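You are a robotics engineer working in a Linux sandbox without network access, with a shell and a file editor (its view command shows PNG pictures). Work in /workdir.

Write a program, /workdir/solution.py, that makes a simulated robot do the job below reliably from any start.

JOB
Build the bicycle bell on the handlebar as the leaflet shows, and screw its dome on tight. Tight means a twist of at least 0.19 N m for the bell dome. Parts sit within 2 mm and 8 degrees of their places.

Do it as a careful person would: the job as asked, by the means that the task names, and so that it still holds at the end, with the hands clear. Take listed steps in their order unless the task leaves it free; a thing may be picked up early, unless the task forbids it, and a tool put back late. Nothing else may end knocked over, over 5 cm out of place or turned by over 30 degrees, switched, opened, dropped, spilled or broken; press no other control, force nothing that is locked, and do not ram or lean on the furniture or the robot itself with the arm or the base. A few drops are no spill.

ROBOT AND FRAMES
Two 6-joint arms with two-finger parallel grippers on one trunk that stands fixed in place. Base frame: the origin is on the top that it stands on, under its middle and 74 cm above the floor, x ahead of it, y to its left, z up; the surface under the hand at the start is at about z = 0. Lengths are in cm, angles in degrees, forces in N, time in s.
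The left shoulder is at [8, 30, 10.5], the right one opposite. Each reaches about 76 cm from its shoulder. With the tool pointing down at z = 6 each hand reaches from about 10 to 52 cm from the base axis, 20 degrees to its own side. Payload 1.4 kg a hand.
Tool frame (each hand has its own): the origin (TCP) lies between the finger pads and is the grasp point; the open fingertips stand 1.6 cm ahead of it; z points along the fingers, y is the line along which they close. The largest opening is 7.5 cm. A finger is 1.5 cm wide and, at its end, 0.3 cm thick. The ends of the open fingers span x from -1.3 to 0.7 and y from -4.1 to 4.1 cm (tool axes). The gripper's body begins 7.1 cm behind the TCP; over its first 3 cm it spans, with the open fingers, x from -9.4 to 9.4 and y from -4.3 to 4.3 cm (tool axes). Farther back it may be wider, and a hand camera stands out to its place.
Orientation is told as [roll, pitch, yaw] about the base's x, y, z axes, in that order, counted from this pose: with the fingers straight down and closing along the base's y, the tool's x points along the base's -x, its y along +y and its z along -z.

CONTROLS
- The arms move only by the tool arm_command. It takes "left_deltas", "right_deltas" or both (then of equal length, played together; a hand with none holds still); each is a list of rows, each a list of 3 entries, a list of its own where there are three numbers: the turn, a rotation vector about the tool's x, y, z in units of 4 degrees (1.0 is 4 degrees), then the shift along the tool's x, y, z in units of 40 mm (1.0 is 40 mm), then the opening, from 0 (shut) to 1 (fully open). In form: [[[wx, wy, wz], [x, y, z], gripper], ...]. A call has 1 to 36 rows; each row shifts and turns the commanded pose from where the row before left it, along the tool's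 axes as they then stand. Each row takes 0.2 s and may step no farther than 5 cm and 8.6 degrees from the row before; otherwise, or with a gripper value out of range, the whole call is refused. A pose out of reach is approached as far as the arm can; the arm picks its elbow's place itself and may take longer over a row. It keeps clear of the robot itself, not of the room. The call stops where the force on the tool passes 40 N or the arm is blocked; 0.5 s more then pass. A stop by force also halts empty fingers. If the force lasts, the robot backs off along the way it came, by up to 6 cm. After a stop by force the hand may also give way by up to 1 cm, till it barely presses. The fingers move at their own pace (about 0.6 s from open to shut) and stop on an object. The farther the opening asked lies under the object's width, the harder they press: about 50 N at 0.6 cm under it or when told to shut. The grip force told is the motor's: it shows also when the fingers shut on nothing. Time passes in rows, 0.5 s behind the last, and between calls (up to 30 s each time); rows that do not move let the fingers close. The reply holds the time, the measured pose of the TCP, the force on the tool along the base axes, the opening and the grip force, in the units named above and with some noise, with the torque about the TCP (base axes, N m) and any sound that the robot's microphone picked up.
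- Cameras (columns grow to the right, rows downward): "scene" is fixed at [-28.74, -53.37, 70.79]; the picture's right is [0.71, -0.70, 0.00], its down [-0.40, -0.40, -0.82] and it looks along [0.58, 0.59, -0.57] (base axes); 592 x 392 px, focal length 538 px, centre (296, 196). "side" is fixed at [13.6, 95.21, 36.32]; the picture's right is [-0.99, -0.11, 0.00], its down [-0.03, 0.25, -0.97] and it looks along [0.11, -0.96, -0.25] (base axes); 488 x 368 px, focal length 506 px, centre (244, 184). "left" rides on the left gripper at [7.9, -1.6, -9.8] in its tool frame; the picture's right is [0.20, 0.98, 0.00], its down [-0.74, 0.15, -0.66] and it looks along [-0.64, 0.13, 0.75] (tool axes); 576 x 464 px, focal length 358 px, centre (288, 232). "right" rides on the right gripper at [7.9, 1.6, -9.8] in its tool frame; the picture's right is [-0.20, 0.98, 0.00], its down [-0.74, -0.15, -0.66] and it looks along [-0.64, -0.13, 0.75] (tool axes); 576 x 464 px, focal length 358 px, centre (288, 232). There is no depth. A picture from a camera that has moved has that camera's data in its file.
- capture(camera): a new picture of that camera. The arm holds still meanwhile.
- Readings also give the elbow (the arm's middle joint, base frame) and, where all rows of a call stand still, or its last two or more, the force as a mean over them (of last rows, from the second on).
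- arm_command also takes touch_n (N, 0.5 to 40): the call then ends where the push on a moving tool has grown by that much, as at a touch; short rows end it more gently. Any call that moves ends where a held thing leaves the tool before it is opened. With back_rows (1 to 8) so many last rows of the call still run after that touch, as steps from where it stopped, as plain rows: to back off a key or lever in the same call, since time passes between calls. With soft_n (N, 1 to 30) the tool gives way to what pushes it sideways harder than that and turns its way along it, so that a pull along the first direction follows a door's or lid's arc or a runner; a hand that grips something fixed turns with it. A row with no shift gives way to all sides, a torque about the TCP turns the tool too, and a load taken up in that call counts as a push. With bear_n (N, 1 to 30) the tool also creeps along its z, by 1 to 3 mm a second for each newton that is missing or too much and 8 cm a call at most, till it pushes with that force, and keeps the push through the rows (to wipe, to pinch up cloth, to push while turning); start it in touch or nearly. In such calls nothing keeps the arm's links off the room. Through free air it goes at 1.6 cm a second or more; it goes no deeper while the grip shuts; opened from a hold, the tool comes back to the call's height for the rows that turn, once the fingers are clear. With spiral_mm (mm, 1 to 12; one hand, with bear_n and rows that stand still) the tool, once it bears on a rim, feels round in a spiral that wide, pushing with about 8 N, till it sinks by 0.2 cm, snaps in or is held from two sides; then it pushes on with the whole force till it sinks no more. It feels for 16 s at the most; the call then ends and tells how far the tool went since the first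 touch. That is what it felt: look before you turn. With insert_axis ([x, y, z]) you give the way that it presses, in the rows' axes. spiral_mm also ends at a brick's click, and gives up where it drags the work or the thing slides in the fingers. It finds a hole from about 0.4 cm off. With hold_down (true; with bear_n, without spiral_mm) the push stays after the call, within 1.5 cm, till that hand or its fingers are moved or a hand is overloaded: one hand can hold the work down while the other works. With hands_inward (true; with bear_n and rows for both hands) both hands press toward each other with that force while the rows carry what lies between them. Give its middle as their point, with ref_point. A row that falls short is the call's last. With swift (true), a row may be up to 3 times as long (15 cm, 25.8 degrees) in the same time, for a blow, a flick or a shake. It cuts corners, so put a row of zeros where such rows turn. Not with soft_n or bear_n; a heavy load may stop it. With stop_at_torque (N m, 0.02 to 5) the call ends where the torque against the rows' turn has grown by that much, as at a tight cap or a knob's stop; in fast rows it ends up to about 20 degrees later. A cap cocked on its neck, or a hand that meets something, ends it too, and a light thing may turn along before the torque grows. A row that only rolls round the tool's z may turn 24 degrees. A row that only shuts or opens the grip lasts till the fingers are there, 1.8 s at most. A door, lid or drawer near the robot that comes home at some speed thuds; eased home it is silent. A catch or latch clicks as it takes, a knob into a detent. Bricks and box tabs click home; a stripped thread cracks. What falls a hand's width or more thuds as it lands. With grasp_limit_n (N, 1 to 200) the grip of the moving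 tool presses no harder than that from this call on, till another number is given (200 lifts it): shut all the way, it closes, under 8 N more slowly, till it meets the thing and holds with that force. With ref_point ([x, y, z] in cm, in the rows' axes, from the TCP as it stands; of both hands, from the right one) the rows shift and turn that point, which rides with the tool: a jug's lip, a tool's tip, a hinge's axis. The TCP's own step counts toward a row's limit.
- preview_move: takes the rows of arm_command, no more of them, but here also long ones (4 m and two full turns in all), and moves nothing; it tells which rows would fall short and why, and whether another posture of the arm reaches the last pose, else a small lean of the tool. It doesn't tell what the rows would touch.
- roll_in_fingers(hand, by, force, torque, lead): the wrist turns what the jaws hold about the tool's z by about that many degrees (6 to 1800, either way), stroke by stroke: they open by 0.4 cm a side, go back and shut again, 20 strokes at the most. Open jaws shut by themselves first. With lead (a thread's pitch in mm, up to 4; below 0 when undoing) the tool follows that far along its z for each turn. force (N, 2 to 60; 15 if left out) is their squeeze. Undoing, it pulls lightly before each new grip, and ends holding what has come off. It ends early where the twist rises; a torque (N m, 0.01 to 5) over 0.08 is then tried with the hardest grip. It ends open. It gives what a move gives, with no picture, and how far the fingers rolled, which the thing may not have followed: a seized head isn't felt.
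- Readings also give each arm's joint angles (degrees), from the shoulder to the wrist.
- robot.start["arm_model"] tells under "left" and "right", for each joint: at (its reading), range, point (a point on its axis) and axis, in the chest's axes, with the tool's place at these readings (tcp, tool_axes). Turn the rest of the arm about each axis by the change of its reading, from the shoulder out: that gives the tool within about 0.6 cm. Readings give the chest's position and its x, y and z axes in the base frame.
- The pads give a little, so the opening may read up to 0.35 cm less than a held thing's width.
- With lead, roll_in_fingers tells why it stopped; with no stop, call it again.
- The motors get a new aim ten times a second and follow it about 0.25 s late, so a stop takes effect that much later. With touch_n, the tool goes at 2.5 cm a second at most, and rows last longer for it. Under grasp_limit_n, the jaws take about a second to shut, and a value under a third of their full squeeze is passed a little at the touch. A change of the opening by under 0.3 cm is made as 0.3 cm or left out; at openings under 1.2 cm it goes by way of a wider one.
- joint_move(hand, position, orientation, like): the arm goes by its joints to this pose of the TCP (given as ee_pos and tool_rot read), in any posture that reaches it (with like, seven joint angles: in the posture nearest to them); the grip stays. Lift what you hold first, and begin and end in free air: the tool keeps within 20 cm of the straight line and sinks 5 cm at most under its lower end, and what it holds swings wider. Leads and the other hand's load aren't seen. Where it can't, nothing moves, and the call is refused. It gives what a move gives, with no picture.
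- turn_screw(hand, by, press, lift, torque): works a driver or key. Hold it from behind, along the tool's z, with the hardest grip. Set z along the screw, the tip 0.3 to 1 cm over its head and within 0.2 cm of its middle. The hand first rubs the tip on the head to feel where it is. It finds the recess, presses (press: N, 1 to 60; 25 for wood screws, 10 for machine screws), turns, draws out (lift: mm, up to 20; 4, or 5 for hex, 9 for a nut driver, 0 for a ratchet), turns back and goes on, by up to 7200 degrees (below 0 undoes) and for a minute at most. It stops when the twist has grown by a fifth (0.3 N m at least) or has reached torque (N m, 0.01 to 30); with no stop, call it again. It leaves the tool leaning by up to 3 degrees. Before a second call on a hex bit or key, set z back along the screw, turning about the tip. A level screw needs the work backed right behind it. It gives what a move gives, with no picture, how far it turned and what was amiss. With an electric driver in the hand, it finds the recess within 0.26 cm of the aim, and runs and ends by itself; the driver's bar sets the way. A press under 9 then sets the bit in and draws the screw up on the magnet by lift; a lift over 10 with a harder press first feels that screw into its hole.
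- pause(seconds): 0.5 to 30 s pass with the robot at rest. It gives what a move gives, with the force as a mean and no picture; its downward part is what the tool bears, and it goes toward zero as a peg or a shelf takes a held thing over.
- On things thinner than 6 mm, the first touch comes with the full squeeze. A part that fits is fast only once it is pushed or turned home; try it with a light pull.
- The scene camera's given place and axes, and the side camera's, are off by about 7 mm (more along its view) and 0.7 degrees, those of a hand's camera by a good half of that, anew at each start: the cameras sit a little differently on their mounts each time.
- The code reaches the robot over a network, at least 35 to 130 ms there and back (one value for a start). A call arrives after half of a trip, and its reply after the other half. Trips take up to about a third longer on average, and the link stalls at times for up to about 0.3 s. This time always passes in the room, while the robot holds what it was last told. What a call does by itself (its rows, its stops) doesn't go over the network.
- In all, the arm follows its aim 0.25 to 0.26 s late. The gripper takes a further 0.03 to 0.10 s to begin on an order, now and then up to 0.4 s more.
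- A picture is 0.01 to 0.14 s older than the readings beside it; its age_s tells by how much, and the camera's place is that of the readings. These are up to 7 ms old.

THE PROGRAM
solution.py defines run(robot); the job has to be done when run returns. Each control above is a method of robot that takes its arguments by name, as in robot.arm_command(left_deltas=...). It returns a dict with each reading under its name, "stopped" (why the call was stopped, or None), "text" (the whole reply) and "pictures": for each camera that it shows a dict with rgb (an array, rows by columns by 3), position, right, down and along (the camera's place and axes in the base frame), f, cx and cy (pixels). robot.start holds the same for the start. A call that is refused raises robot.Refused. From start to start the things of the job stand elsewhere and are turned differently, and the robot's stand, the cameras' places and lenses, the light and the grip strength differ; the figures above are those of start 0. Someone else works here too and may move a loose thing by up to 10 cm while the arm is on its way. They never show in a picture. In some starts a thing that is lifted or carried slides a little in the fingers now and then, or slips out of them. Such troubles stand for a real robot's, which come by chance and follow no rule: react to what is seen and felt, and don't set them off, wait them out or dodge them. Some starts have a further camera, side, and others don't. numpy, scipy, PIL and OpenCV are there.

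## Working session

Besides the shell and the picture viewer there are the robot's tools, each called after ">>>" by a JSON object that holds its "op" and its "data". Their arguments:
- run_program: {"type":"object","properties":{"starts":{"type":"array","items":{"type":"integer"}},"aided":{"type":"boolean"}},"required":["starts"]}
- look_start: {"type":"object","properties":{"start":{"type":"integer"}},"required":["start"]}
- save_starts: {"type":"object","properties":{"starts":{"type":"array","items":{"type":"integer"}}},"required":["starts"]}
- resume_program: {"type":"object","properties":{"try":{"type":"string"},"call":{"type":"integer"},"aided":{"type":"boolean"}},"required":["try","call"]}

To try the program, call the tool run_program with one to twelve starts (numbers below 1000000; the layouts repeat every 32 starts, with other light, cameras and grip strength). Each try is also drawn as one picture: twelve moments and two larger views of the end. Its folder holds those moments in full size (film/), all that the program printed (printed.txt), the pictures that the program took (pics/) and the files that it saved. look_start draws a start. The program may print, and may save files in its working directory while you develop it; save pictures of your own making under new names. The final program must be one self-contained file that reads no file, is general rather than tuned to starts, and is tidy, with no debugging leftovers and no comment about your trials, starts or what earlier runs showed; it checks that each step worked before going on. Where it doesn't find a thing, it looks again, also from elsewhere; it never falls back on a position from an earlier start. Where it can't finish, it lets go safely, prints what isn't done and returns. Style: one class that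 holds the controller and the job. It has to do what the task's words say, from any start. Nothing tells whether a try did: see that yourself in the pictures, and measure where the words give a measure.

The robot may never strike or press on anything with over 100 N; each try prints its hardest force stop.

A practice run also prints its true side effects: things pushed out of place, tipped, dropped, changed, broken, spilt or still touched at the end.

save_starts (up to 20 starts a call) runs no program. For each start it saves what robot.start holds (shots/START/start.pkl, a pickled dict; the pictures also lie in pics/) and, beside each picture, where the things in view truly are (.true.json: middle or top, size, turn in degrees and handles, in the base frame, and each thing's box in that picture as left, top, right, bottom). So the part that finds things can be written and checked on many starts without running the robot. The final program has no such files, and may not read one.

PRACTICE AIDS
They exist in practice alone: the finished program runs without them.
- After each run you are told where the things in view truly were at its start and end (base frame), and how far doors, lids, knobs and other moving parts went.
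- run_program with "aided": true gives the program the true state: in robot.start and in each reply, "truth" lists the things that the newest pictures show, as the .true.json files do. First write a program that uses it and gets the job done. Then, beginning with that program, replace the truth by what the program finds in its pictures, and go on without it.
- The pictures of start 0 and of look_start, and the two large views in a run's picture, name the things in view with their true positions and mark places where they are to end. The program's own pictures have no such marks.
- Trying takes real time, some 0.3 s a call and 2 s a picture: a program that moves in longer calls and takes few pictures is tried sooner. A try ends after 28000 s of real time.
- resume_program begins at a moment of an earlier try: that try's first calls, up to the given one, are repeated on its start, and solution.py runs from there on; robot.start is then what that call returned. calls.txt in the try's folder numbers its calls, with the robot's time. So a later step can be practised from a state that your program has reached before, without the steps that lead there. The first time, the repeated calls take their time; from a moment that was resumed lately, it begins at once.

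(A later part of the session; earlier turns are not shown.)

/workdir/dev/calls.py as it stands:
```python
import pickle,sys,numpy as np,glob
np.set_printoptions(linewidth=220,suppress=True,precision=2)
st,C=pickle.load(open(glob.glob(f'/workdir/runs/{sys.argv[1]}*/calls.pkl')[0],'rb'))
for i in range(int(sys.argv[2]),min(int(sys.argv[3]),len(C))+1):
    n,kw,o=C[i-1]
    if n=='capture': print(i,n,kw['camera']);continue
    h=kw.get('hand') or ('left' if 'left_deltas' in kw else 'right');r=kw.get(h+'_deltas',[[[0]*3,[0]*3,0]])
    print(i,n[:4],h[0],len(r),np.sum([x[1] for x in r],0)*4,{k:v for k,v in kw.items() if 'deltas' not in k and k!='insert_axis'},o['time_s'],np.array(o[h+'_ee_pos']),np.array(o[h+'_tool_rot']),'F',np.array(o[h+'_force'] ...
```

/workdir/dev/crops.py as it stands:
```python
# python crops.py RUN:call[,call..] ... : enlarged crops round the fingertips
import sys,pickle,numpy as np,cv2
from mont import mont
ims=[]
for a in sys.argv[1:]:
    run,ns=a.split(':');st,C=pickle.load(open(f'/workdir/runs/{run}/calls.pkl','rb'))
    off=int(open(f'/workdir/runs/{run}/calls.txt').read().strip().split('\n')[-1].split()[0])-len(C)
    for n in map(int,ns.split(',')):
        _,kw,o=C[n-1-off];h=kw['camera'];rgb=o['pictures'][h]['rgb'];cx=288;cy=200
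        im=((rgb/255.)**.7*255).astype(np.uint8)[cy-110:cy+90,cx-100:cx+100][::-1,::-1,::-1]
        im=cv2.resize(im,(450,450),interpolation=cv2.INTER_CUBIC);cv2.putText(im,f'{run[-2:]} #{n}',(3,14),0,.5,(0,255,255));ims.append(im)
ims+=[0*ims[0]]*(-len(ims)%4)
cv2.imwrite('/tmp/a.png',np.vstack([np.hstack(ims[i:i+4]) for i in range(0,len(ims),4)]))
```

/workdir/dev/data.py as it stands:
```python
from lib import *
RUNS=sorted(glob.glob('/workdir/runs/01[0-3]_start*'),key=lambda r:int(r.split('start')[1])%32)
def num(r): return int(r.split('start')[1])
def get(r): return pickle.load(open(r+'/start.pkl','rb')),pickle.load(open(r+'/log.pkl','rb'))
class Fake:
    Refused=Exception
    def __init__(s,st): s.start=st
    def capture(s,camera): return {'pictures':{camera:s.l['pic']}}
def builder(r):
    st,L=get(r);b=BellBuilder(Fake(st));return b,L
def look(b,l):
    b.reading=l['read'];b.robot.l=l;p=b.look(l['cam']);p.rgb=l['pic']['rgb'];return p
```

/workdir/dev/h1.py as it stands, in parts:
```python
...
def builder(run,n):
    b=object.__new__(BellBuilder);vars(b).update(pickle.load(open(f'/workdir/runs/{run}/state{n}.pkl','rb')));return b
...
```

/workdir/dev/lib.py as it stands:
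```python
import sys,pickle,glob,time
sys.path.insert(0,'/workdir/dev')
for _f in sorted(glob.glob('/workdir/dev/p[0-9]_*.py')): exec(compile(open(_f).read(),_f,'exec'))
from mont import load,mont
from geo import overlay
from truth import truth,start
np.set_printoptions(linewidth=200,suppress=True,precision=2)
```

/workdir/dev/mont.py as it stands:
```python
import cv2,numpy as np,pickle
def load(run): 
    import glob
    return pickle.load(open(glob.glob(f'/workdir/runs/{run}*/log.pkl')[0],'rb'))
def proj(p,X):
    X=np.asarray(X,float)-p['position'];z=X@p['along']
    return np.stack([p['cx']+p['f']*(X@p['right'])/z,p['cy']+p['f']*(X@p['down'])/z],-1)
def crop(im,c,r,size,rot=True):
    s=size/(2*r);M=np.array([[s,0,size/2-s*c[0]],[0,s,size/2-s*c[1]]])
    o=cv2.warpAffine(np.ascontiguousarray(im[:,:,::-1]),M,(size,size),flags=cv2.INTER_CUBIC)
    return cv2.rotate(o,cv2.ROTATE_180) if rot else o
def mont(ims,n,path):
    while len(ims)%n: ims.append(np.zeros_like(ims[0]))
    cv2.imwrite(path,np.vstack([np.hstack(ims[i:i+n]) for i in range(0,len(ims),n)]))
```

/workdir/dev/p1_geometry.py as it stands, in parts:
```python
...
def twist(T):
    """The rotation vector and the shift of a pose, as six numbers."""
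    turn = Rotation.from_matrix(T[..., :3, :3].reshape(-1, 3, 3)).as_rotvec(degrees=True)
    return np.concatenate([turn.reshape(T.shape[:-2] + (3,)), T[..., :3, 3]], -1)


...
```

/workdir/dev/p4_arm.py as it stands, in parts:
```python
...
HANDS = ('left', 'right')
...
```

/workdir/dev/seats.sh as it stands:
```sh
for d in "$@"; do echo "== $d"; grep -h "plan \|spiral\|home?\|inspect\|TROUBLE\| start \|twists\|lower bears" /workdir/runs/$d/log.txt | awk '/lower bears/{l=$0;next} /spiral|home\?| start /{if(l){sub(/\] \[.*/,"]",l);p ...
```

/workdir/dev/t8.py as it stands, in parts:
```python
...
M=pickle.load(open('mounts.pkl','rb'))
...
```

```bash
cd /workdir; for s in 67 68 72 74; do echo "== $s"; grep -h "TRUE\|TROUBLE\|touch\| grip \|home?\|plan " runs/029_start$s/log.txt | awk '/ hold /{if(last==$4){next}; last=$4} !/ hold /{last=""} {print}' | sed 's/efforts.*pick/pick/; s/drift.*//; s/  */ /g' | cut -c1-140 | head -75; done
```

```text
== 67
 53.3 #28 plan lever right stop 1 total 0.53 pick [ 0. 0. -38.62 16.92 -17.88 1.98] put [ -0. 0. 147.87 27.71 -16.61 9.28]
 75.3 #35 touch [ 0. 0. -0.38] -0.28 
 76.8 #37 true TRUE dz 0.03 free -0.27 tilt 0
 82.3 #43 grip 0.7 59.0 [-0.01 -0.09 -0.07 0.06 0.02 -0.05]
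 91.7 #47 hold lever [0.35 0.38] [-0.4 -0.49 7.92 -0.01 -0.06 0. ] TRUE dz -0.31 free -0.65 tilt 1
 91.7 #47 TROUBLE the lever has moved in the fingers
 96.1 #50 hold lever [0.63 0.63] [ 0.04 0.15 0.47 -0.01 0.02 -0. ] TRUE dz 0.12 free 0.15 tilt 1
 105.7 #59 plan lever right stop 1 total 0.53 pick [ 5.47 -6.71 78.21 15.94 -7.15 1.98] put [ 6.13 -6.37 87.71 27.76 -16.77 9.28]
 120.3 #68 touch [ 0. 0. -0.31] -0.27 
 121.7 #70 true TRUE dz 0.02 free -0.16 tilt 0
 128.5 #77 grip 0.75 58.8 [ 0.01 -0.09 -0.08 0. -0.05 0.08]
 133.7 #81 hold lever [0.55 0.56] [ 0.28 -0.99 0.12 -0.02 -0.02 0. ] TRUE dz -0.12 free -0.32 tilt 0
 148.5 #99 home? [-0.24 0.1 1.04 -0.07 0.03 -0.12]
 151.7 #102 plan gear right stop 1 total 1.0 pick [ 2.11 3.62 -60.38 35.11 10.84 3.49] put [ -2.1 3.63 60.02 29.74 -14.75 9.19]
 168.7 #111 touch [ 0. 0. -0.67] -0.36 
 170.2 #113 true TRUE dz -0.00 free 0.12 tilt 0
 174.8 #118 grip 1.73 48.8 [ 0.25 -0.11 -0.18 -0.01 0.08 -0. ]
 182.0 #122 hold gear [0.55 0.58] [ 0.15 -0.32 0.09 -0.02 0.04 0. ] TRUE dz -0.27 free -0.20 tilt 1
 197.2 #140 home? [-0.22 0.18 0.14 0.07 0.04 -0.18]
 200.4 #143 plan bridge right stop 1 total 0.97 pick [ 0. 0. -6.31 28.49 4.18 3.7 ] put [ -0. 0. -47.13 28.75 -15.81 9.8 ]
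 212.4 #152 touch [ 0. 0. -0.9] -0.15 
 214.0 #154 true TRUE dz 0.02 free -0.29 tilt 0
 220.5 #161 grip 3.38 58.2 [ 0.06 0.24 -0.02 -0.04 0.1 -0.07]
 226.2 #165 hold bridge [0.76 0.81] [-0.09 0.13 0.01 -0.17 0.02 0. ] TRUE dz -0.10 free -0.06 tilt 0
 239.5 #181 home? [ 0.02 0.27 0.27 -0.06 0.02 -0.5 ]
 243.5 #185 hold bridge [0.82 0.85] [-0.03 -0.08 -0.4 -0.01 -0.01 0. ] TRUE dz -0.06 free -0.03 tilt 1
 261.0 #207 home? [-0.26 0.3 -0.59 0.05 -0.05 0.06]
 264.2 #211 plan striker left stop 49 total 1.48 pick [ 0. 0. -66.77 19.59 17.74 2.49] put [ 0. -0. -120. 15.97 -2.55 2.49]
 281.5 #220 touch [ 0. 0. -0.89] 0.01 
 283.2 #222 true TRUE dz -0.02 free -0.01 tilt 0
 289.3 #228 grip 4.12 58.4 [-0.23 -0.26 0.06 0. -0.03 -0.03]
 294.1 #231 hold striker [0.63 0.65] [-0.21 -2.03 -0.01 -0.02 -0.01 -0. ] TRUE dz -0.30 free 0.03 tilt 1
 302.9 #239 plan striker right stop 1 total 0.31 pick [ 2.09 -3.63 59.87 15.95 -2.6 2.49] put [ 0. -4. 0.05 29.64 -16.24 10.19]
 320.4 #249 touch [ 0. 0. -0.86] -0.14 
 322.1 #251 true TRUE dz -0.02 free -0.09 tilt 0
 328.6 #258 grip 4.12 58.2 [ 0.06 0.2 -0.13 -0.02 0.04 -0.01]
 335.7 #262 hold striker [0.63 0.64] [-0.1 -2.25 0.17 0.01 0.02 0. ] TRUE dz -0.20 free -0.00 tilt 1
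 353.7 #284 home? [-0.29 -0.09 0.45 0.02 0.01 -0.13]
 356.9 #287 plan dome right stop 1 total 0.3 pick [ 0. 0. -49.04 36.18 -30.06 2. ] put [ 0. 0. 135.05 29.62 -16.2 10.1 ]
 368.3 #294 touch [ 0. 0. -0.4] -0.2 
 369.8 #296 true TRUE dz 0.01 free -0.06 tilt 0
 376.1 #303 grip 5.65 48.8 [-0.34 -0.34 0.19 0.07 -0.05 0.08]
 379.9 #305 TROUBLE the right arm was stopped: stopped in row 7 (right hand): the held thing left the tool; the commanded pose is now the me
 397.3 #313 plan dome right stop 1 total 0.3 pick [ 0. 0. 96.77 37.92 -28.66 2. ] put [ 0. 0. 135.05 29.62 -16.2 10.1 ]
 413.6 #319 plan dome right stop 1 total 0.3 pick [ -0. -0. -92.74 37.87 -28.76 2. ] put [ 0. 0. 135.05 29.62 -16.2 10.1 ]
 428.3 #325 plan dome right stop 1 total 0.37 pick [ 9.51 -1.77 97.83 37.85 -29.35 2.41] put [ 0. 0. 135.05 29.62 -16.2 10.1 ]
 444.2 #331 plan dome right stop 1 total 0.3 pick [ 0. 0. -88.78 37.75 -28.8 2. ] put [ 0. 0. 135.05 29.62 -16.2 10.1 ]
 458.6 #337 plan dome right stop 1 total 0.3 pick [ -0. -0. -90.18 37.51 -28.67 2. ] put [ 0. 0. 135.05 29.62 -16.2 10.1 ]
 473.3 #343 plan dome right stop 1 total 0.33 pick [ 2.89 6.95 -96.05 37.73 -29.62 2.31] put [ 0. 0. 135.05 29.62 -16.2 10.1 ]
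 488.4 #349 TROUBLE the dome could not be measured
 492.9 #353 plan dome right stop 1 total 0.3 pick [ 0. 0. 94.77 38.09 -29.07 2. ] put [ 0. 0. 135.05 29.62 -16.2 10.1 ]
 515.4 #363 plan dome right stop 1 total 0.3 pick [ -1.12 -6.06 -65.12 37.85 -29.39 2.29] put [ 0. 0. 135.05 29.62 -16.2 10.1 ]
 527.4 #369 plan dome right stop 1 total 0.3 pick [ -0. -0. -92.64 37.81 -28.84 2. ] put [ 0. 0. 135.05 29.62 -16.2 10.1 ]
 548.6 #379 plan dome right stop 1 total 0.35 pick [ 1.25 -10.42 56.84 37.48 -30.5 2.48] put [ 0. 0. 135.05 29.62 -16.2 10.1 ]
 563.9 #385 plan dome right stop 1 total 0.3 pick [ 0. 0. -88.63 37.76 -28.72 2. ] put [ 0. 0. 135.05 29.62 -16.2 10.1 ]
 584.8 #395 plan dome right stop 1 total 0.3 pick [ 0. -0. -92.9 38.54 -30.14 2. ] put [ 0. 0. 135.05 29.62 -16.2 10.1 ]
 597.3 #401 TROUBLE the dome could not be measured
 601.5 #405 plan dome right stop 1 total 0.32 pick [ -0.23 -7.58 38.07 37.33 -28.79 2.36] put [ 0. 0. 135.05 29.62 -16.2 10.1 ]
 611.6 #413 touch [ 0. 0. -0.53] -0.3 
 613.0 #415 true TRUE dz -0.26 free 0.03 tilt 180
 620.9 #423 grip 5.65 58.6 [ 0.07 0.11 -0.06 0.06 0.02 0.09]
 630.0 #427 TROUBLE the base of the bell is not to be seen
 635.3 #430 hold dome [0.35 0.36] [-0.03 0.1 0. 0.23 -0.21 0. ] TRUE dz -0.41 free -0.02 tilt 170
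 643.7 #438 plan dome right stop 1 total 0.29 pick [ 0. 0. 150.31 16.35 -6.9 2. ] put [ 0. 0. 135.05 29.62 -16.2 10.1 ]
 650.3 #442 plan dome right stop 1 total 0.29 pick [ 0. 0. -30.7 17.75 -6.39 2. ] put [ 0. 0. 135.05 29.62 -16.2 10.1 ]
 660.3 #446 plan dome right stop 1 total 0.29 pick [ 0. 0. -27.47 17.85 -6.73 2. ] put [ 0. 0. 135.05 29.62 -16.2 10.1 ]
 669.6 #450 plan dome right stop 1 total 0.29 pick [ 0. 0. -29.52 17.7 -6.44 2. ] put [ 0. 0. 135.05 29.62 -16.2 10.1 ]
 682.5 #456 plan dome right stop 1 total 0.29 pick [ 0. 0. -17.12 16.23 -7.04 2. ] put [ 0. 0. 135.05 29.62 -16.2 10.1 ]
 698.6 #464 plan dome right stop 1 total 0.29 pick [ 0. 0. -29.07 16.59 -6.38 2. ] put [ 0. 0. 135.05 29.62 -16.2 10.1 ]
 713.5 #470 TROUBLE the dome could not be measured
 719.3 #474 plan dome right stop 1 total 0.29 pick [ 0. 0. -26.65 17.83 -6.67 2. ] put [ 0. 0. 135.05 29.62 -16.2 10.1 ]
 728.9 #478 plan dome right stop 1 total 0.29 pick [ 0. 0. -31.02 17.71 -6.43 2. ] put [ 0. 0. 135.05 29.62 -16.2 10.1 ]
 738.9 #482 plan dome right stop 1 total 0.29 pick [ 0. 0. -30.98 17.74 -6.39 2. ] put [ 0. 0. 135.05 29.62 -16.2 10.1 ]
 749.0 #486 plan dome right stop 1 total 0.31 pick [-0.98 5.07 -8.97 17.98 -6.57 2.25] put [ 0. 0. 135.05 29.62 -16.2 10.1 ]
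 757.4 #490 plan dome right stop 1 total 0.29 pick [ 0. 0. -29.96 17.74 -6.39 2. ] put [ 0. 0. 135.05 29.62 -16.2 10.1 ]
== 68
 51.3 #28 plan lever left stop 1 total 0.95 pick [ -11.02 -2.15 -157.53 24.8 -5.87 1.98] put [ -5.31 -6.79 -75.94 28.5 -6.13 9.28]
 76.5 #37 touch [ 0. 0. -0.31] -0.35 
 77.9 #39 true TRUE dz 0.05 free -0.17 tilt 0
 84.7 #47 grip 0.7 58.7 [ 0.25 0.09 -0.18 0.03 -0.05 -0.01]
 91.8 #51 hold lever [0.66 0.69] [-0.22 1.55 11.07 -0. 0.02 0. ] TRUE dz -0.28 free -0.17 tilt 1
 91.8 #51 TROUBLE the lever has moved in the fingers
 96.1 #54 hold lever [0.6 0.64] [ 0.11 0.68 -0.18 -0.01 -0.01 0.01] TRUE dz -0.48 free -0.22 tilt 3
 103.0 #60 plan lever right stop 1 total 0.53 pick [ 0. -0. 138.38 17.48 -6.94 1.98] put [ 0. 0. 148.93 28.48 -6.22 9.28]
 121.3 #69 touch [ 0. 0. -0.38] -0.34 
 122.7 #71 true TRUE dz 0.03 free -0.22 tilt 0
 128.7 #78 grip 0.71 59.1 [ 0.47 0.03 -0.05 -0.05 0.07 0.18]
 135.8 #82 hold lever [0.44 0.46] [-0.08 0.73 0.96 0.06 -0. 0. ] TRUE dz -0.22 free -0.33 tilt 0
 152.4 #104 home? [-0.04 0.39 0.83 -0.11 0.02 -0.19]
 155.8 #107 plan gear left stop 1 total 0.48 pick [ 4.67 1.99 -133.77 25.81 19.99 3.49] put [-2.13 3.61 61.08 30.48 -4.32 9.19]
 177.8 #118 touch [ 0. 0. -0.67] -0.06 
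 179.2 #120 true TRUE dz -0.00 free 0.43 tilt 0
 185.2 #127 grip 1.72 41.1 [ 0.05 -0.02 0.22 0. -0.01 0.03]
 194.4 #131 hold gear [0.62 0.61] [-0.1 0.09 -0.07 0.1 -0.03 0. ] TRUE dz -0.34 free 0.21 tilt 0
 226.3 #173 home? [ 0.04 0.25 -0.11 -0.18 0.06 -1.69]
 229.2 #176 hold gear [0.59 0.61] [ 0. -0.36 -0.07 -0.02 0.01 -0. ] TRUE dz 0.13 free 0.56 tilt 1
 243.6 #195 home? [ 0.76 0.25 0.28 0.11 0.02 -1.23]
 248.9 #201 hold gear [0.61 0.62] [-0.01 -0.2 -0.06 -0. 0. -0. ] TRUE dz 0.15 free 0.62 tilt 0
 262.8 #219 home? [ 0.1 -0.03 0.1 0.13 0.09 -0.96]
 265.8 #222 hold gear [0.61 0.62] [-0.02 0.04 0.03 0. -0. 0. ] TRUE dz -0.11 free 0.39 tilt 1
 288.4 #252 home? [ 0.69 -0.28 0.33 -0. -0.03 0.02]
 291.4 #255 plan bridge right stop 1 total 1.01 pick [ 0. -0. -26.75 17.54 15.95 3.7 ] put [ 0. -0. -46.07 29.51 -5.4 9.8 ]
 313.6 #270 touch [ 0. 0. -0.9] -0.67 
 315.2 #272 true TRUE dz 0.03 free -0.52 tilt 0
 323.2 #281 grip 2.62 0.1 [ 0.1 -0.21 0.03 -0.08 0.06 0.12]
 323.2 #281 TROUBLE the fingers missed the bridge
 334.1 #287 plan bridge right stop 1 total 1.61 pick [ 0.92 3.93 -26.43 16.45 17.32 2.89] put [ 1.61 3.78 -46.06 29.58 -5.47 9.79]
 340.8 #289 plan bridge right stop 1 total 1.1 pick [ 1.02 3.91 -29.31 17.69 16.43 3.69] put [ 1.61 3.78 -46.06 29.58 -5.47 9.79]
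 354.9 #304 touch [ 0. 0. -0.87] -0.68 
 356.5 #306 true TRUE dz 0.03 free -0.58 tilt 0
 361.0 #311 grip 2.58 0.2 [ 0.13 -0.13 -0.01 -0.08 -0.01 -0.01]
 361.0 #311 TROUBLE the fingers missed the bridge
 372.4 #317 plan bridge left stop 5 total 3.26 pick [ 2.28 3.56 -65.21 16.92 17.77 2.89] put [ -6.28 0. 179.89 17.34 -1. 1.69]
 384.0 #320 plan bridge left stop 5 total 2.8 pick [ -7.84 4.05 -27.58 17.84 17.47 3.94] put [ -6.28 0. 179.89 17.34 -1. 1.69]
 387.7 #322 plan bridge left stop 5 total 2.9 pick [-19.11 1.12 -32.25 18.01 17.53 4.17] put [ 0. 0. -0. 17.56 -1. 1.7 ]
 395.0 #328 touch [ 0. 0. -0.59] -0.74 
 396.2 #330 true TRUE dz -0.76 free -0.08 tilt 21
 403.5 #338 grip 3.37 58.3 [ 0.11 0.22 0.04 -0.1 0.01 -0.18]
 407.5 #341 hold bridge [0.91 0.92] [ 0.07 0.4 0.15 -0. -0.02 0. ] TRUE dz -0.22 free -0.12 tilt 3
 416.5 #350 plan bridge right stop 1 total 1.04 pick [ 0. 0. -0.44 17.47 -1.05 1.7 ] put [ 0. -0. -46.07 29.51 -5.4 9.8 ]
 432.8 #360 touch [ 0. 0. -0.1] -0.15 
 434.0 #362 true TRUE dz 0.02 free -0.05 tilt 0
 441.4 #370 grip 3.37 57.9 [-0.19 0.19 -0.17 -0.04 -0.06 0.04]
 447.6 #374 hold bridge [0.74 0.76] [-0.09 0.08 0.1 0.02 0.01 0. ] TRUE dz -0.15 free -0.29 tilt 0
 464.6 #399 home? [-0.34 0.26 0.16 0.12 0.09 -0.62]
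 469.0 #404 hold bridge [0.74 0.78] [ 0.13 -0.58 -0.14 -0.01 0.01 -0. ] TRUE dz 0.02 free 0.07 tilt 7
 493.4 #438 TROUBLE the bridge could not be lined up
 500.8 #441 hold bridge [0.7 0.86] [ 2.46 -9.21 2.21 -0.04 0. -0. ] TRUE dz 0.01 free 0.04 tilt 6
 509.5 #450 plan bridge right stop 1 total 1.31 pick [-0.26 -5.69 41.68 17.39 -1.1 1.82] put [ 1.61 3.78 -46.06 29.58 -5.47 9.79]
 517.2 #458 touch [ 0. 0. -0.08] -0.25 
 518.4 #460 true TRUE dz -0.08 free -0.17 tilt 0
 524.7 #467 grip 3.38 47.7 [ 0.07 -0.25 -0.2 0.02 0.09 0. ]
 531.3 #471 hold bridge [0.78 0.82] [-0.09 0.54 0.51 0.07 -0. 0. ] TRUE dz -0.18 free -0.26 tilt 3
 557.5 #507 home? [-0.25 0.38 0.2 0.13 -0.13 -0.16]
 560.9 #511 plan striker left stop 1 total 0.86 pick [ 8.07 -14.62 57.43 36.78 27.72 2.46] put [ 0.15 -16. 1.1 30.16 -5.82 10.16]
 576.6 #522 touch [ 0. 0. -0.76] 0.06 
 578.2 #524 true TRUE dz -0.03 free 0.05 tilt 0
 584.7 #531 grip 4.11 58.6 [ 0.04 0.07 -0.15 -0. -0.04 0.05]
 591.6 #535 hold striker [0.67 0.66] [-0.1 -1.41 0.5 0.04 -0. -0. ] TRUE dz -0.13 free 0.02 tilt 2
 609.2 #558 home? [ 0.49 1.17 -0.07 -0.07 0.01 -0.07]
 612.3 #561 plan dome right stop 1 total 0.34 pick [ 0. 0. 88.86 38.78 -31.14 2. ] put [ -0. 0. 151.11 30.38 -5.78 10.1 ]
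 630.0 #571 touch [ 0. 0. -0.4] -0.21 
 631.4 #573 true TRUE dz 0.03 free -0.18 tilt 0
 638.0 #580 grip 5.66 58.7 [ 0.02 -0.01 0.07 -0. 0.1 0.12]
 645.6 #584 hold dome [0.63 0.68] [0.02 0.16 0. 0.05 0.01 0.03] TRUE dz -0.06 free -0.10 tilt 0
 864.9 #725 grip 0.49 24.2 [-0.11 0.29 -0.05 -0.05 -0.09 0.07]
== 72
 50.4 #28 plan lever right stop 1 total 0.54 pick [ 8.71 -4.55 124.55 24.58 -12.53 1.98] put [ 6.16 -6.35 88.09 28.69 -6.36 9.28]
 64.2 #36 touch [ 0. 0. -0.31] -0.34 
 65.5 #38 true TRUE dz 0.03 free -0.32 tilt 0
 71.1 #45 grip 0.76 49.9 [ 0.17 -0.1 0.07 0. -0. 0.05]
 76.7 #49 hold lever [0.31 0.59] [ 0.27 -14.56 0.6 -0. -0.02 0. ] TRUE dz 0.02 free -0.34 tilt 12
 76.7 #49 TROUBLE the lever has moved in the fingers
 80.1 #52 hold lever [0.61 0.62] [ 0.17 -0.2 -0.03 -0.01 -0. 0. ] TRUE dz -0.03 free -0.33 tilt 11
 90.0 #63 plan lever left stop 1 total 0.64 pick [ 2.81 -4.4 -78.01 17.48 -4.04 2.57] put [-10.71 -13.53 -76.22 28.63 -5.92 9.24]
 99.5 #66 plan lever right stop 1 total 0.53 pick [ -0. 0. 149.18 17.65 -4.01 1.98] put [ 0. -0. 148.25 28.65 -6.19 9.28]
 116.7 #75 touch [ 0. 0. -0.38] -0.32 
 118.0 #77 true TRUE dz 0.02 free -0.16 tilt 0
 123.6 #84 grip 0.74 49.6 [-0.15 -0.08 -0.02 0.04 0.02 0.06]
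 128.3 #88 hold lever [0.48 0.49] [-0.11 0.26 0.69 0.06 0. 0. ] TRUE dz -0.25 free -0.33 tilt 0
 148.1 #115 home? [ 0.07 0.26 0.93 -0.11 0.07 -0.18]
 151.0 #118 plan gear left stop 1 total 0.5 pick [ 4.23 2.39 -121.07 26.4 25.39 3.49] put [-2.11 3.62 60.4 30.66 -4.32 9.19]
 172.2 #128 touch [ 0. 0. -0.67] -0.06 
 173.5 #130 true TRUE dz -0.00 free 0.45 tilt 0
 179.8 #138 grip 1.73 36.1 [-0.08 0.1 -0. 0.04 -0.06 0.04]
 188.4 #140 TROUBLE the left arm was stopped: stopped in row 28 (left hand): the held thing left the tool; the commanded pose is now the mea
 197.4 #144 TROUBLE no way to take hold of the gear
 218.0 #148 plan gear right stop 1 total 0.54 pick [ 2.09 -3.63 59.77 20.74 -1.48 1.9 ] put [ 2.11 -3.62 60.4 30.58 -4.47 9.2 ]
 235.2 #158 touch [ 0. 0. -0.27] -0.17 
 236.6 #160 true TRUE dz 0.00 free -0.05 tilt 180
 242.5 #167 grip 1.03 0.0 [-0.3 0.07 0.07 -0.07 -0.06 -0.04]
 242.5 #167 TROUBLE the fingers missed the gear
 249.1 #171 plan gear right stop 1 total 0.54 pick [ 2.12 -3.62 60.76 20.71 -1.88 1.9 ] put [ 2.11 -3.62 60.4 30.58 -4.47 9.2 ]
 260.1 #179 touch [ 0. 0. -0.27] -0.18 
 261.4 #181 true TRUE dz -0.00 free -0.03 tilt 180
 268.5 #190 grip 1.71 35.0 [ 0.17 0.14 -0.06 -0.05 -0.03 0.17]
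 273.9 #194 hold gear [0.48 0.53] [ 0.26 1.04 -0.4 -0.11 0.09 0. ] TRUE dz -0.15 free -0.17 tilt 180
 284.4 #208 home? [ 0.66 -0.3 0.1 0.01 -0.02 -1.3 ]
 287.2 #211 hold gear [0.62 0.63] [-0.03 0.36 0.08 0. -0.01 0. ] TRUE dz -0.07 free -0.13 tilt 179
 306.2 #238 home? [ 0.04 0.11 0.22 -0.04 0.07 -1.23]
 309.6 #242 hold gear [0.62 0.64] [-0. -0.11 0.03 0. -0. 0. ] TRUE dz -0.09 free -0.12 tilt 177
 322.7 #260 home? [-0.13 -0.04 0.38 -0.01 0.12 -1.22]
 327.1 #265 hold gear [0.63 0.63] [-0. 0.1 0.07 0. 0. 0. ] TRUE dz -0.07 free -0.14 tilt 177
 337.1 #279 home? [-0.34 0.3 0.31 -0.07 0. -1.24]
 339.3 #280 TROUBLE the gear would not go on
 342.7 #283 hold gear [0.57 0.57] [ 0.02 -0.3 0.04 -0. 0.01 0. ] TRUE dz -0.16 free -0.13 tilt 177
 351.4 #292 plan gear right stop 1 total 0.55 pick [ 2.63 -3.41 75.23 17.45 2.04 1.9 ] put [ 2.11 -3.62 60.4 30.58 -4.47 9.2 ]
 360.7 #301 touch [ 0. 0. -0.27] -0.21 
 367.6 #310 grip 0.99 0.1 [-0.15 0.1 0.06 -0.03 0.01 -0.12]
 367.6 #310 TROUBLE the fingers missed the gear
 372.4 #314 plan gear right stop 1 total 0.55 pick [ 2.62 -3.41 74.91 17.55 2.15 1.9 ] put [ 2.11 -3.62 60.4 30.58 -4.47 9.2 ]
 383.3 #325 touch [ 0. 0. -0.27] -0.18 
 384.6 #327 true TRUE dz 0.00 free -0.02 tilt 180
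 390.3 #334 grip 1.03 0.0 [-0.2 0.09 0.07 -0.04 -0.03 -0.04]
 390.3 #334 TROUBLE the fingers missed the gear
 394.7 #338 plan gear right stop 1 total 0.55 pick [ 2.59 -3.42 74.18 17.48 2.16 1.9 ] put [ 2.11 -3.62 60.4 30.58 -4.47 9.2 ]
 404.9 #348 touch [ 0. 0. -0.27] -0.21 
 406.3 #350 true TRUE dz 0.00 free -0.15 tilt 180
 411.9 #357 grip 1.03 0.3 [-0.14 0.21 0.22 0. 0.04 -0.08]
 411.9 #357 TROUBLE the fingers missed the gear
 416.5 #361 plan gear right stop 1 total 0.55 pick [ 2.56 -3.44 73.22 17.43 2.16 1.9 ] put [ 2.11 -3.62 60.4 30.58 -4.47 9.2 ]
 426.9 #371 touch [ 0. 0. -0.27] -0.2 
 428.2 #373 true TRUE dz 0.00 free -0.11 tilt 180
 433.8 #380 grip 0.95 0.1 [-0.25 -0.08 0.15 0.08 -0.13 -0.13]
 433.8 #380 TROUBLE the fingers missed the gear
== 74
 50.4 #28 plan lever left stop 1 total 0.6 pick [ -8.87 -4.41 -126.83 11.35 16.59 1.98] put [ -5.5 -6.7 -78.66 18.89 -6.35 9.28]
 73.4 #37 touch [ 0. 0. -0.31] -0.28 
 74.8 #39 true TRUE dz 0.04 free -0.20 tilt 0
 79.8 #45 grip 0.72 58.1 [-0.01 0.22 -0.13 -0.06 -0.01 -0.01]
 84.9 #49 hold lever [0.49 0.53] [ 0.01 1.16 1.67 0.01 -0.01 0. ] TRUE dz -0.24 free -0.22 tilt 0
 98.0 #66 home? [-0.48 -0.19 0.96 -0.12 -0.16 -1.65]
 101.8 #70 hold lever [0.55 0.61] [ 0.18 -0.65 2.4 -0.04 -0.06 -0. ] TRUE dz 0.15 free 0.25 tilt 3
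 113.8 #86 home? [ 0.51 -0.05 0.6 0.12 -0.08 -1.09]
 117.3 #90 hold lever [0.62 0.62] [ 0.08 -0.33 0.19 0.01 0.05 -0. ] TRUE dz -0.03 free 0.10 tilt 2
 135.8 #115 home? [ 0.28 0.1 0.76 0.05 0. -0.02]
 162.0 #135 grip 0.48 58.1 [-0.4 0.12 -0.19 -0.06 -0.09 -0.09]
 168.1 #142 plan gear left stop 1 total 0.62 pick [ -2.03 -7.83 -29.09 26.62 21.16 3.5 ] put [ -6.39 -6.22 -91.45 20.88 -4.66 9.2 ]
 186.8 #154 touch [ 0. 0. -0.63] 0.41 
 188.2 #156 true TRUE dz -0.00 free 0.30 tilt 0
 193.1 #162 grip 1.73 42.1 [ 0.19 -0.18 -0.25 -0. 0.03 -0.05]
 198.7 #166 hold gear [0.63 0.65] [-0.07 0.26 0.21 0.02 -0. 0. ] TRUE dz -0.30 free 0.04 tilt 1
 225.9 #205 home? [ 0.27 0.22 -0.1 -0.08 -0.07 -1.31]
 231.4 #211 hold gear [0.61 0.65] [-0.02 -0.82 0.01 -0.03 0. -0. ] TRUE dz -0.12 free -0.09 tilt 2
 241.5 #225 home? [-0.07 -0.06 0.16 0.05 -0.03 -1.25]
 244.2 #228 hold gear [0.62 0.64] [-0.03 -0.58 0.04 -0.02 0. -0. ] TRUE dz -0.21 free 0.04 tilt 1
 263.8 #255 home? [-0.43 0.15 0.05 0.05 -0.16 -0.02]
 266.7 #258 plan bridge left stop 1 total 1.04 pick [ 0.33 -3.99 9.31 21.79 12.6 3.7 ] put [ -1.7 -3.76 -48.78 19.87 -5.6 9.8 ]
 278.8 #267 touch [ 0. 0. -0.86] -0.19 
 280.3 #269 true TRUE dz 0.02 free -0.10 tilt 0
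 287.5 #277 grip 3.38 57.1 [ 0.12 -0.24 0.11 0.04 -0. 0.06]
 293.9 #281 hold bridge [0.67 0.71] [ 0.09 1.08 -0.68 0.01 0. 0. ] TRUE dz -0.05 free -0.36 tilt 10
 320.0 #317 TROUBLE the bridge could not be lined up
 324.7 #320 hold bridge [0.75 0.75] [ 0.03 -0.21 -0.59 -0.01 0.02 0. ] TRUE dz -0.06 free -0.23 tilt 11
 333.9 #330 plan bridge right stop 1 total 1.0 pick [ 0. -0. -47.91 29.48 -1.11 1.7 ] put [ -0. 0. -48.8 19.94 -5.67 9.8 ]
 350.7 #342 touch [ 0. 0. -0.1] -0.08 
 351.9 #344 true TRUE dz 0.02 free -0.05 tilt 0
 359.9 #354 grip 3.39 46.9 [-0.14 0.25 -0.08 -0.07 -0.04 0.07]
 366.0 #358 hold bridge [0.86 0.89] [-0.05 -0.13 -0.07 0.12 0.01 0. ] TRUE dz -0.12 free -0.22 tilt 0
 375.6 #371 home? [-0.3 0.41 -0.55 0.05 -0.06 -0.02]
 378.5 #375 plan striker left stop 1 total 0.43 pick [ -3.58 2.87 102.64 31.05 27.76 2.48] put [ -6.23 0.09 178.28 20.69 -6.13 10.18]
 394.1 #385 touch [ 0. 0. -0.86] -0.0 
 395.7 #387 true TRUE dz -0.02 free -0.12 tilt 0
 401.5 #394 grip 4.12 57.5 [ 0.12 -0.18 0.03 -0.01 -0.01 0.07]
 416.2 #400 hold striker [0.51 0.51] [ 0.19 -0.86 0.57 0.04 0. 0. ] TRUE dz -0.20 free -0.07 tilt 1
 434.9 #426 home? [ 0.35 0.37 -0.04 -0.07 -0.03 -0.16]
 438.2 #429 plan dome right stop 1 total 0.3 pick [ 0. 0. 119.67 35.46 -16.68 2. ] put [ 0. 0. 163.39 20.78 -6.11 10.1 ]
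 460.0 #440 touch [ 0. 0. -0.4] -0.01 
 461.4 #442 true TRUE dz 0.00 free 0.03 tilt 0
 469.1 #451 grip 5.65 57.4 [ 0.48 -0.43 -0.07 0.1 0.12 0.24]
 470.6 #452 TROUBLE the right arm was stopped: stopped in row 5 (right hand): the held thing left the tool; the commanded pose is now the me
 477.4 #456 plan dome right stop 1 total 0.3 pick [ -0. 0. 120.13 34.7 -17.12 2. ] put [ 0. 0. 163.39 20.78 -6.11 10.1 ]
 489.2 #466 touch [ 0. 0. -0.4] -0.06 
 490.6 #468 true TRUE dz 0.01 free -0.00 tilt 0
 497.5 #476 grip 5.65 58.0 [ 0.22 -0.22 0.02 -0.04 -0.02 0.17]
 505.1 #481 hold dome [0.79 0.78] [ 0.01 0.14 -0. 0.06 0.02 0.01] TRUE dz -0.11 free -0.04 tilt 0
```

```bash
cd /workdir/dev; cat t8.py; cat > m1.py <<'E'
from lib import *
out=[]
for f in sorted(glob.glob('cal/[0-9]*.pkl')):
    d=pickle.load(open(f,'rb'))
    break
print(type(d), d.keys() if isinstance(d,dict) else [type(x) for x in d])
E
python m1.py; python crops.py 029_start68:262,272,283,306,322,330 029_start67:415,313; grep -n "#26[0-9]\|#27[0-9]\|#28[0-9]" ../runs/029_start68/log.txt | cut -c1-150
```

```text
from data import *
M=pickle.load(open('mounts.pkl','rb'))
def pics_of(r):
    b,L=builder(r)
    for h in HANDS: b.arms[h].mount=M[r][0][h]
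    P=[]
    for l in L:
        p=look(b,l);p.tag=l['tag'];P.append(p)
    return b,P
def cal(r):
    b,P=pics_of(r);o,pl=pickle.load(open(f'cal/{num(r)}.pkl','rb'));b.places=pl
    for h in HANDS: b.arms[h].offsets=o[h]
    return b,[b.repose(p) for p in P]
if __name__=='__main__':
  for r in RUNS[int(sys.argv[1])::2]:
    b,P=pics_of(r);t=time.time()
    for p in P:
        if p.tag=='survey':
            for n in('bell','board'): b.sight(n,p)
    t1=time.time();b.calibrate();t2=time.time()
    res=np.array([gap(b.places['bell'],b.correction(s.hand,s.q)@s.T) for s in b.sightings if s.name=='bell'])
    b.places['leaflet']=T=find_leaflet([picture(b.robot.start['pictures']['scene'])]+[b.repose(p) for i,p in enumerate(P) if i%7 in(0,2,3,4)],b.places['bell'])
    tr=truth(num(r));G=pose([0,0,tr['leaflet']['yaw']+90],tr['leaflet']['centre'][:2]+[0])@pose(shift=[-9.65,0,0])
    print(num(r),f'{t1-t:.0f} {t2-t1:.0f}s',len(res),np.sqrt((res**2).mean(0)),'bell',twist(b.places['bell'])[2:5].round(1),'board',(b.places['board'][:2,3]-tr['board']['centre'][:2]).round(1) if 'board' in b.places and 'board' in tr else None,'leaf',twist(inv(G)@T)[2:5].round(1),twist(inv(b.places['bell'])@G)[2:5].round(0))
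    pickle.dump(({h:b.arms[h].offsets for h in HANDS},b.places),open(f'cal/{num(r)}.pkl','wb'))
<class 'tuple'> [<class 'dict'>, <class 'dict'>]
136: 312.6 #269 lower bears [ 0.02 -0.02 -0.05  0.06 -0.01 -0.09] [0.01 0.04 0.   3.4  3.5  4.2 ]
137: 313.6 #270 touch [ 0.   0.  -0.9] -0.67 drift [-0.04 -0.07 -0.28  0.16  0.62 -0.3 ]
138: 315.2 #272 close bridge [0.34 0.56] 1.0 [10.24 -1.04  7.15 -0.41  0.3  -0.01]
139: 315.2 #272 true TRUE dz 0.03 free -0.52 tilt 0
140: 322.2 #280 lower free [ 0.1  -0.21  0.02 -0.07  0.06  0.12]
141: 323.2 #281 grip 2.62 0.1 [ 0.1  -0.21  0.03 -0.08  0.06  0.12]
142: 323.2 #281 TROUBLE the fingers missed the bridge
143: 334.1 #287 spotted bridge 0.72 1.0 [ 0.52  2.19 63.54 16.33 17.36  1.23]
144: 334.1 #287 plan bridge right stop 1 total 1.61 efforts 0.86 0.76 pick [  0.92   3.93 -26.43  16.45  17.32   2.89] put [  1.61   3.78 -46.06  29.5
145: 340.8 #289 anchor board 0.74 0.81 [ 0.06  0.08  0.12 -0.27 -0.44  0.32]
146: 340.8 #289 hover bridge [ 0.01  0.01 -2.32 -2.79  0.95 -0.09  0.13  0.32] 1.0 [-0.06 -0.12 -3.6   0.76 -0.22  0.02]
147: 340.8 #289 spotted bridge 0.88 1.0 [-1.96  0.88 60.69 17.53 16.54  2.07]
148: 340.8 #289 plan bridge right stop 1 total 1.1 efforts 0.34 0.76 pick [  1.02   3.91 -29.31  17.69  16.43   3.69] put [  1.61   3.78 -46.06  29.58Traceback (most recent call last):
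  File "/workdir/dev/crops.py", line 9, in <module>
    _,kw,o=C[n-1-off];h=kw['camera'];rgb=o['pictures'][h]['rgb'];cx=288;cy=200
                        ~~^^^^^^^^^^
KeyError: 'camera'
```

```bash
cd /workdir/dev; python calls.py 029_start68 257 272;  cat > m1.py <<'E'
from t8 import *
out=[]
for r in RUNS:
    b,L=builder(r)
    for h in HANDS:
        out.append(twist(inv(b.arms[h].mount)@M[r][0][h]))
out=np.array(out);print(out[::2].mean(0),out[1::2].mean(0),out.std(0))
E
python m1.py; grep -n "#25[6-9]" ../runs/029_start68/log.txt | cut -c1-150
```

```text
257 arm_ r 26 [23.24 40.63 10.09] {} 302.2 [18.94 14.95  7.37] [ -2.6   2.9 -32.4] F [-2.  -4.2 -0.5] T [0.01 0.02 0.07] 4.52 0.0 
258 capture right
259 arm_ r 8 [-0.13 -0.3   3.57] {} 304.7 [18.63 14.41  3.37] [ -3.8   2.3 -32.5] F [0.3 0.8 0.6] T [-0.02 -0.01  0.  ] 4.52 0.1 
260 arm_ r 1 [0.02 0.09 0.2 ] {} 305.5 [18.7  14.51  3.24] [ -3.4   2.2 -32.5] F [-0.3  1.1  0.8] T [-0.01  0.02 -0.01] 4.52 0.2 
261 arm_ r 1 [0.02 0.03 0.2 ] {} 306.3 [18.65 14.53  3.19] [ -2.9   2.2 -32.4] F [0.5 0.3 1.3] T [0.04 0.   0.02] 4.51 0.0 
262 arm_ r 1 [-0.    0.03  0.2 ] {} 307.1 [18.62 14.54  3.18] [ -3.    2.2 -32.4] F [-0.7 -1.9  2.1] T [ 0.02  0.01 -0.02] 4.51 0.1 
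263 arm_ r 1 [-0.02  0.03  0.2 ] {} 307.9 [18.68 14.55  3.24] [ -2.4   2.3 -32.4] F [0.6 2.4 3.4] T [-0.07  0.06  0.04] 4.52 0.4 
264 arm_ r 1 [0.   0.01 0.19] {} 308.7 [18.64 14.54  3.23] [ -2.4   2.4 -32.3] F [2.  2.6 2.3] T [-0.08  0.03  0.  ] 4.51 0.1 
265 arm_ r 1 [-0.01  0.03  0.19] {} 309.5 [18.75 14.49  3.16] [ -2.4   2.5 -32.5] F [ 0.6 -0.1  3.9] T [-0.12  0.04  0.  ] 4.52 0.2 
266 arm_ r 1 [0.05 0.02 0.2 ] {} 310.3 [18.67 14.51  3.14] [ -2.4   2.5 -32.4] F [-0.8 -1.5  3.5] T [-0.1   0.03  0.01] 4.52 0.1 
267 arm_ r 1 [0.01 0.03 0.2 ] {} 311.1 [18.78 14.51  3.13] [ -2.6   2.5 -32.5] F [-1.4 -3.5  3.4] T [-0.07  0.    0.01] 4.52 0.3 
268 arm_ r 1 [0.06 0.   0.2 ] {} 311.8 [18.63 14.52  3.09] [ -2.6   2.3 -32.3] F [-0.5 -3.5  3.5] T [-0.07  0.04  0.  ] 4.52 0.4 
269 arm_ r 1 [-0.01  0.04  0.2 ] {} 312.6 [18.62 14.55  3.09] [ -2.8   2.4 -32.3] F [-0.8 -3.4  4.2] T [-0.12 -0.01 -0.01] 4.52 0.7 
270 arm_ r 2 [ 0.09 -0.06 -1.85] {} 313.6 [18.71 14.87  3.66] [ -2.8   2.4 -32.3] F [-1.4 -3.1 -0.7] T [ 0.03 -0.04  0.06] 4.52 0.1 
271 arm_ r 5 [-0.07 -0.35 -2.22] {} 315.2 [18.56 14.51  5.19] [ -3.5   2.3 -32.3] F [-0.8 -3.6 -0.9] T [0.05 0.02 0.  ] 4.52 0.0 
272 capture right
[-0.38 -0.14  0.01  0.04 -0.14 -0.04] [-0.27  0.2  -0.02 -0.07 -0.18  0.06] [0.2  0.25 0.22 0.25 0.25 0.49]
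134: 302.2 #258 anchor board 0.8 0.81 [ 0.04  0.07  0.28 -0.24 -0.52  0.22]
135: 302.2 #258 hover bridge [ 0.89  0.91 -2.29 -1.27 -0.71  0.01 -0.01  0.  ] 1.0 [-0.56 -0.31 -0.02 -0.14  0.17  0.07]
```

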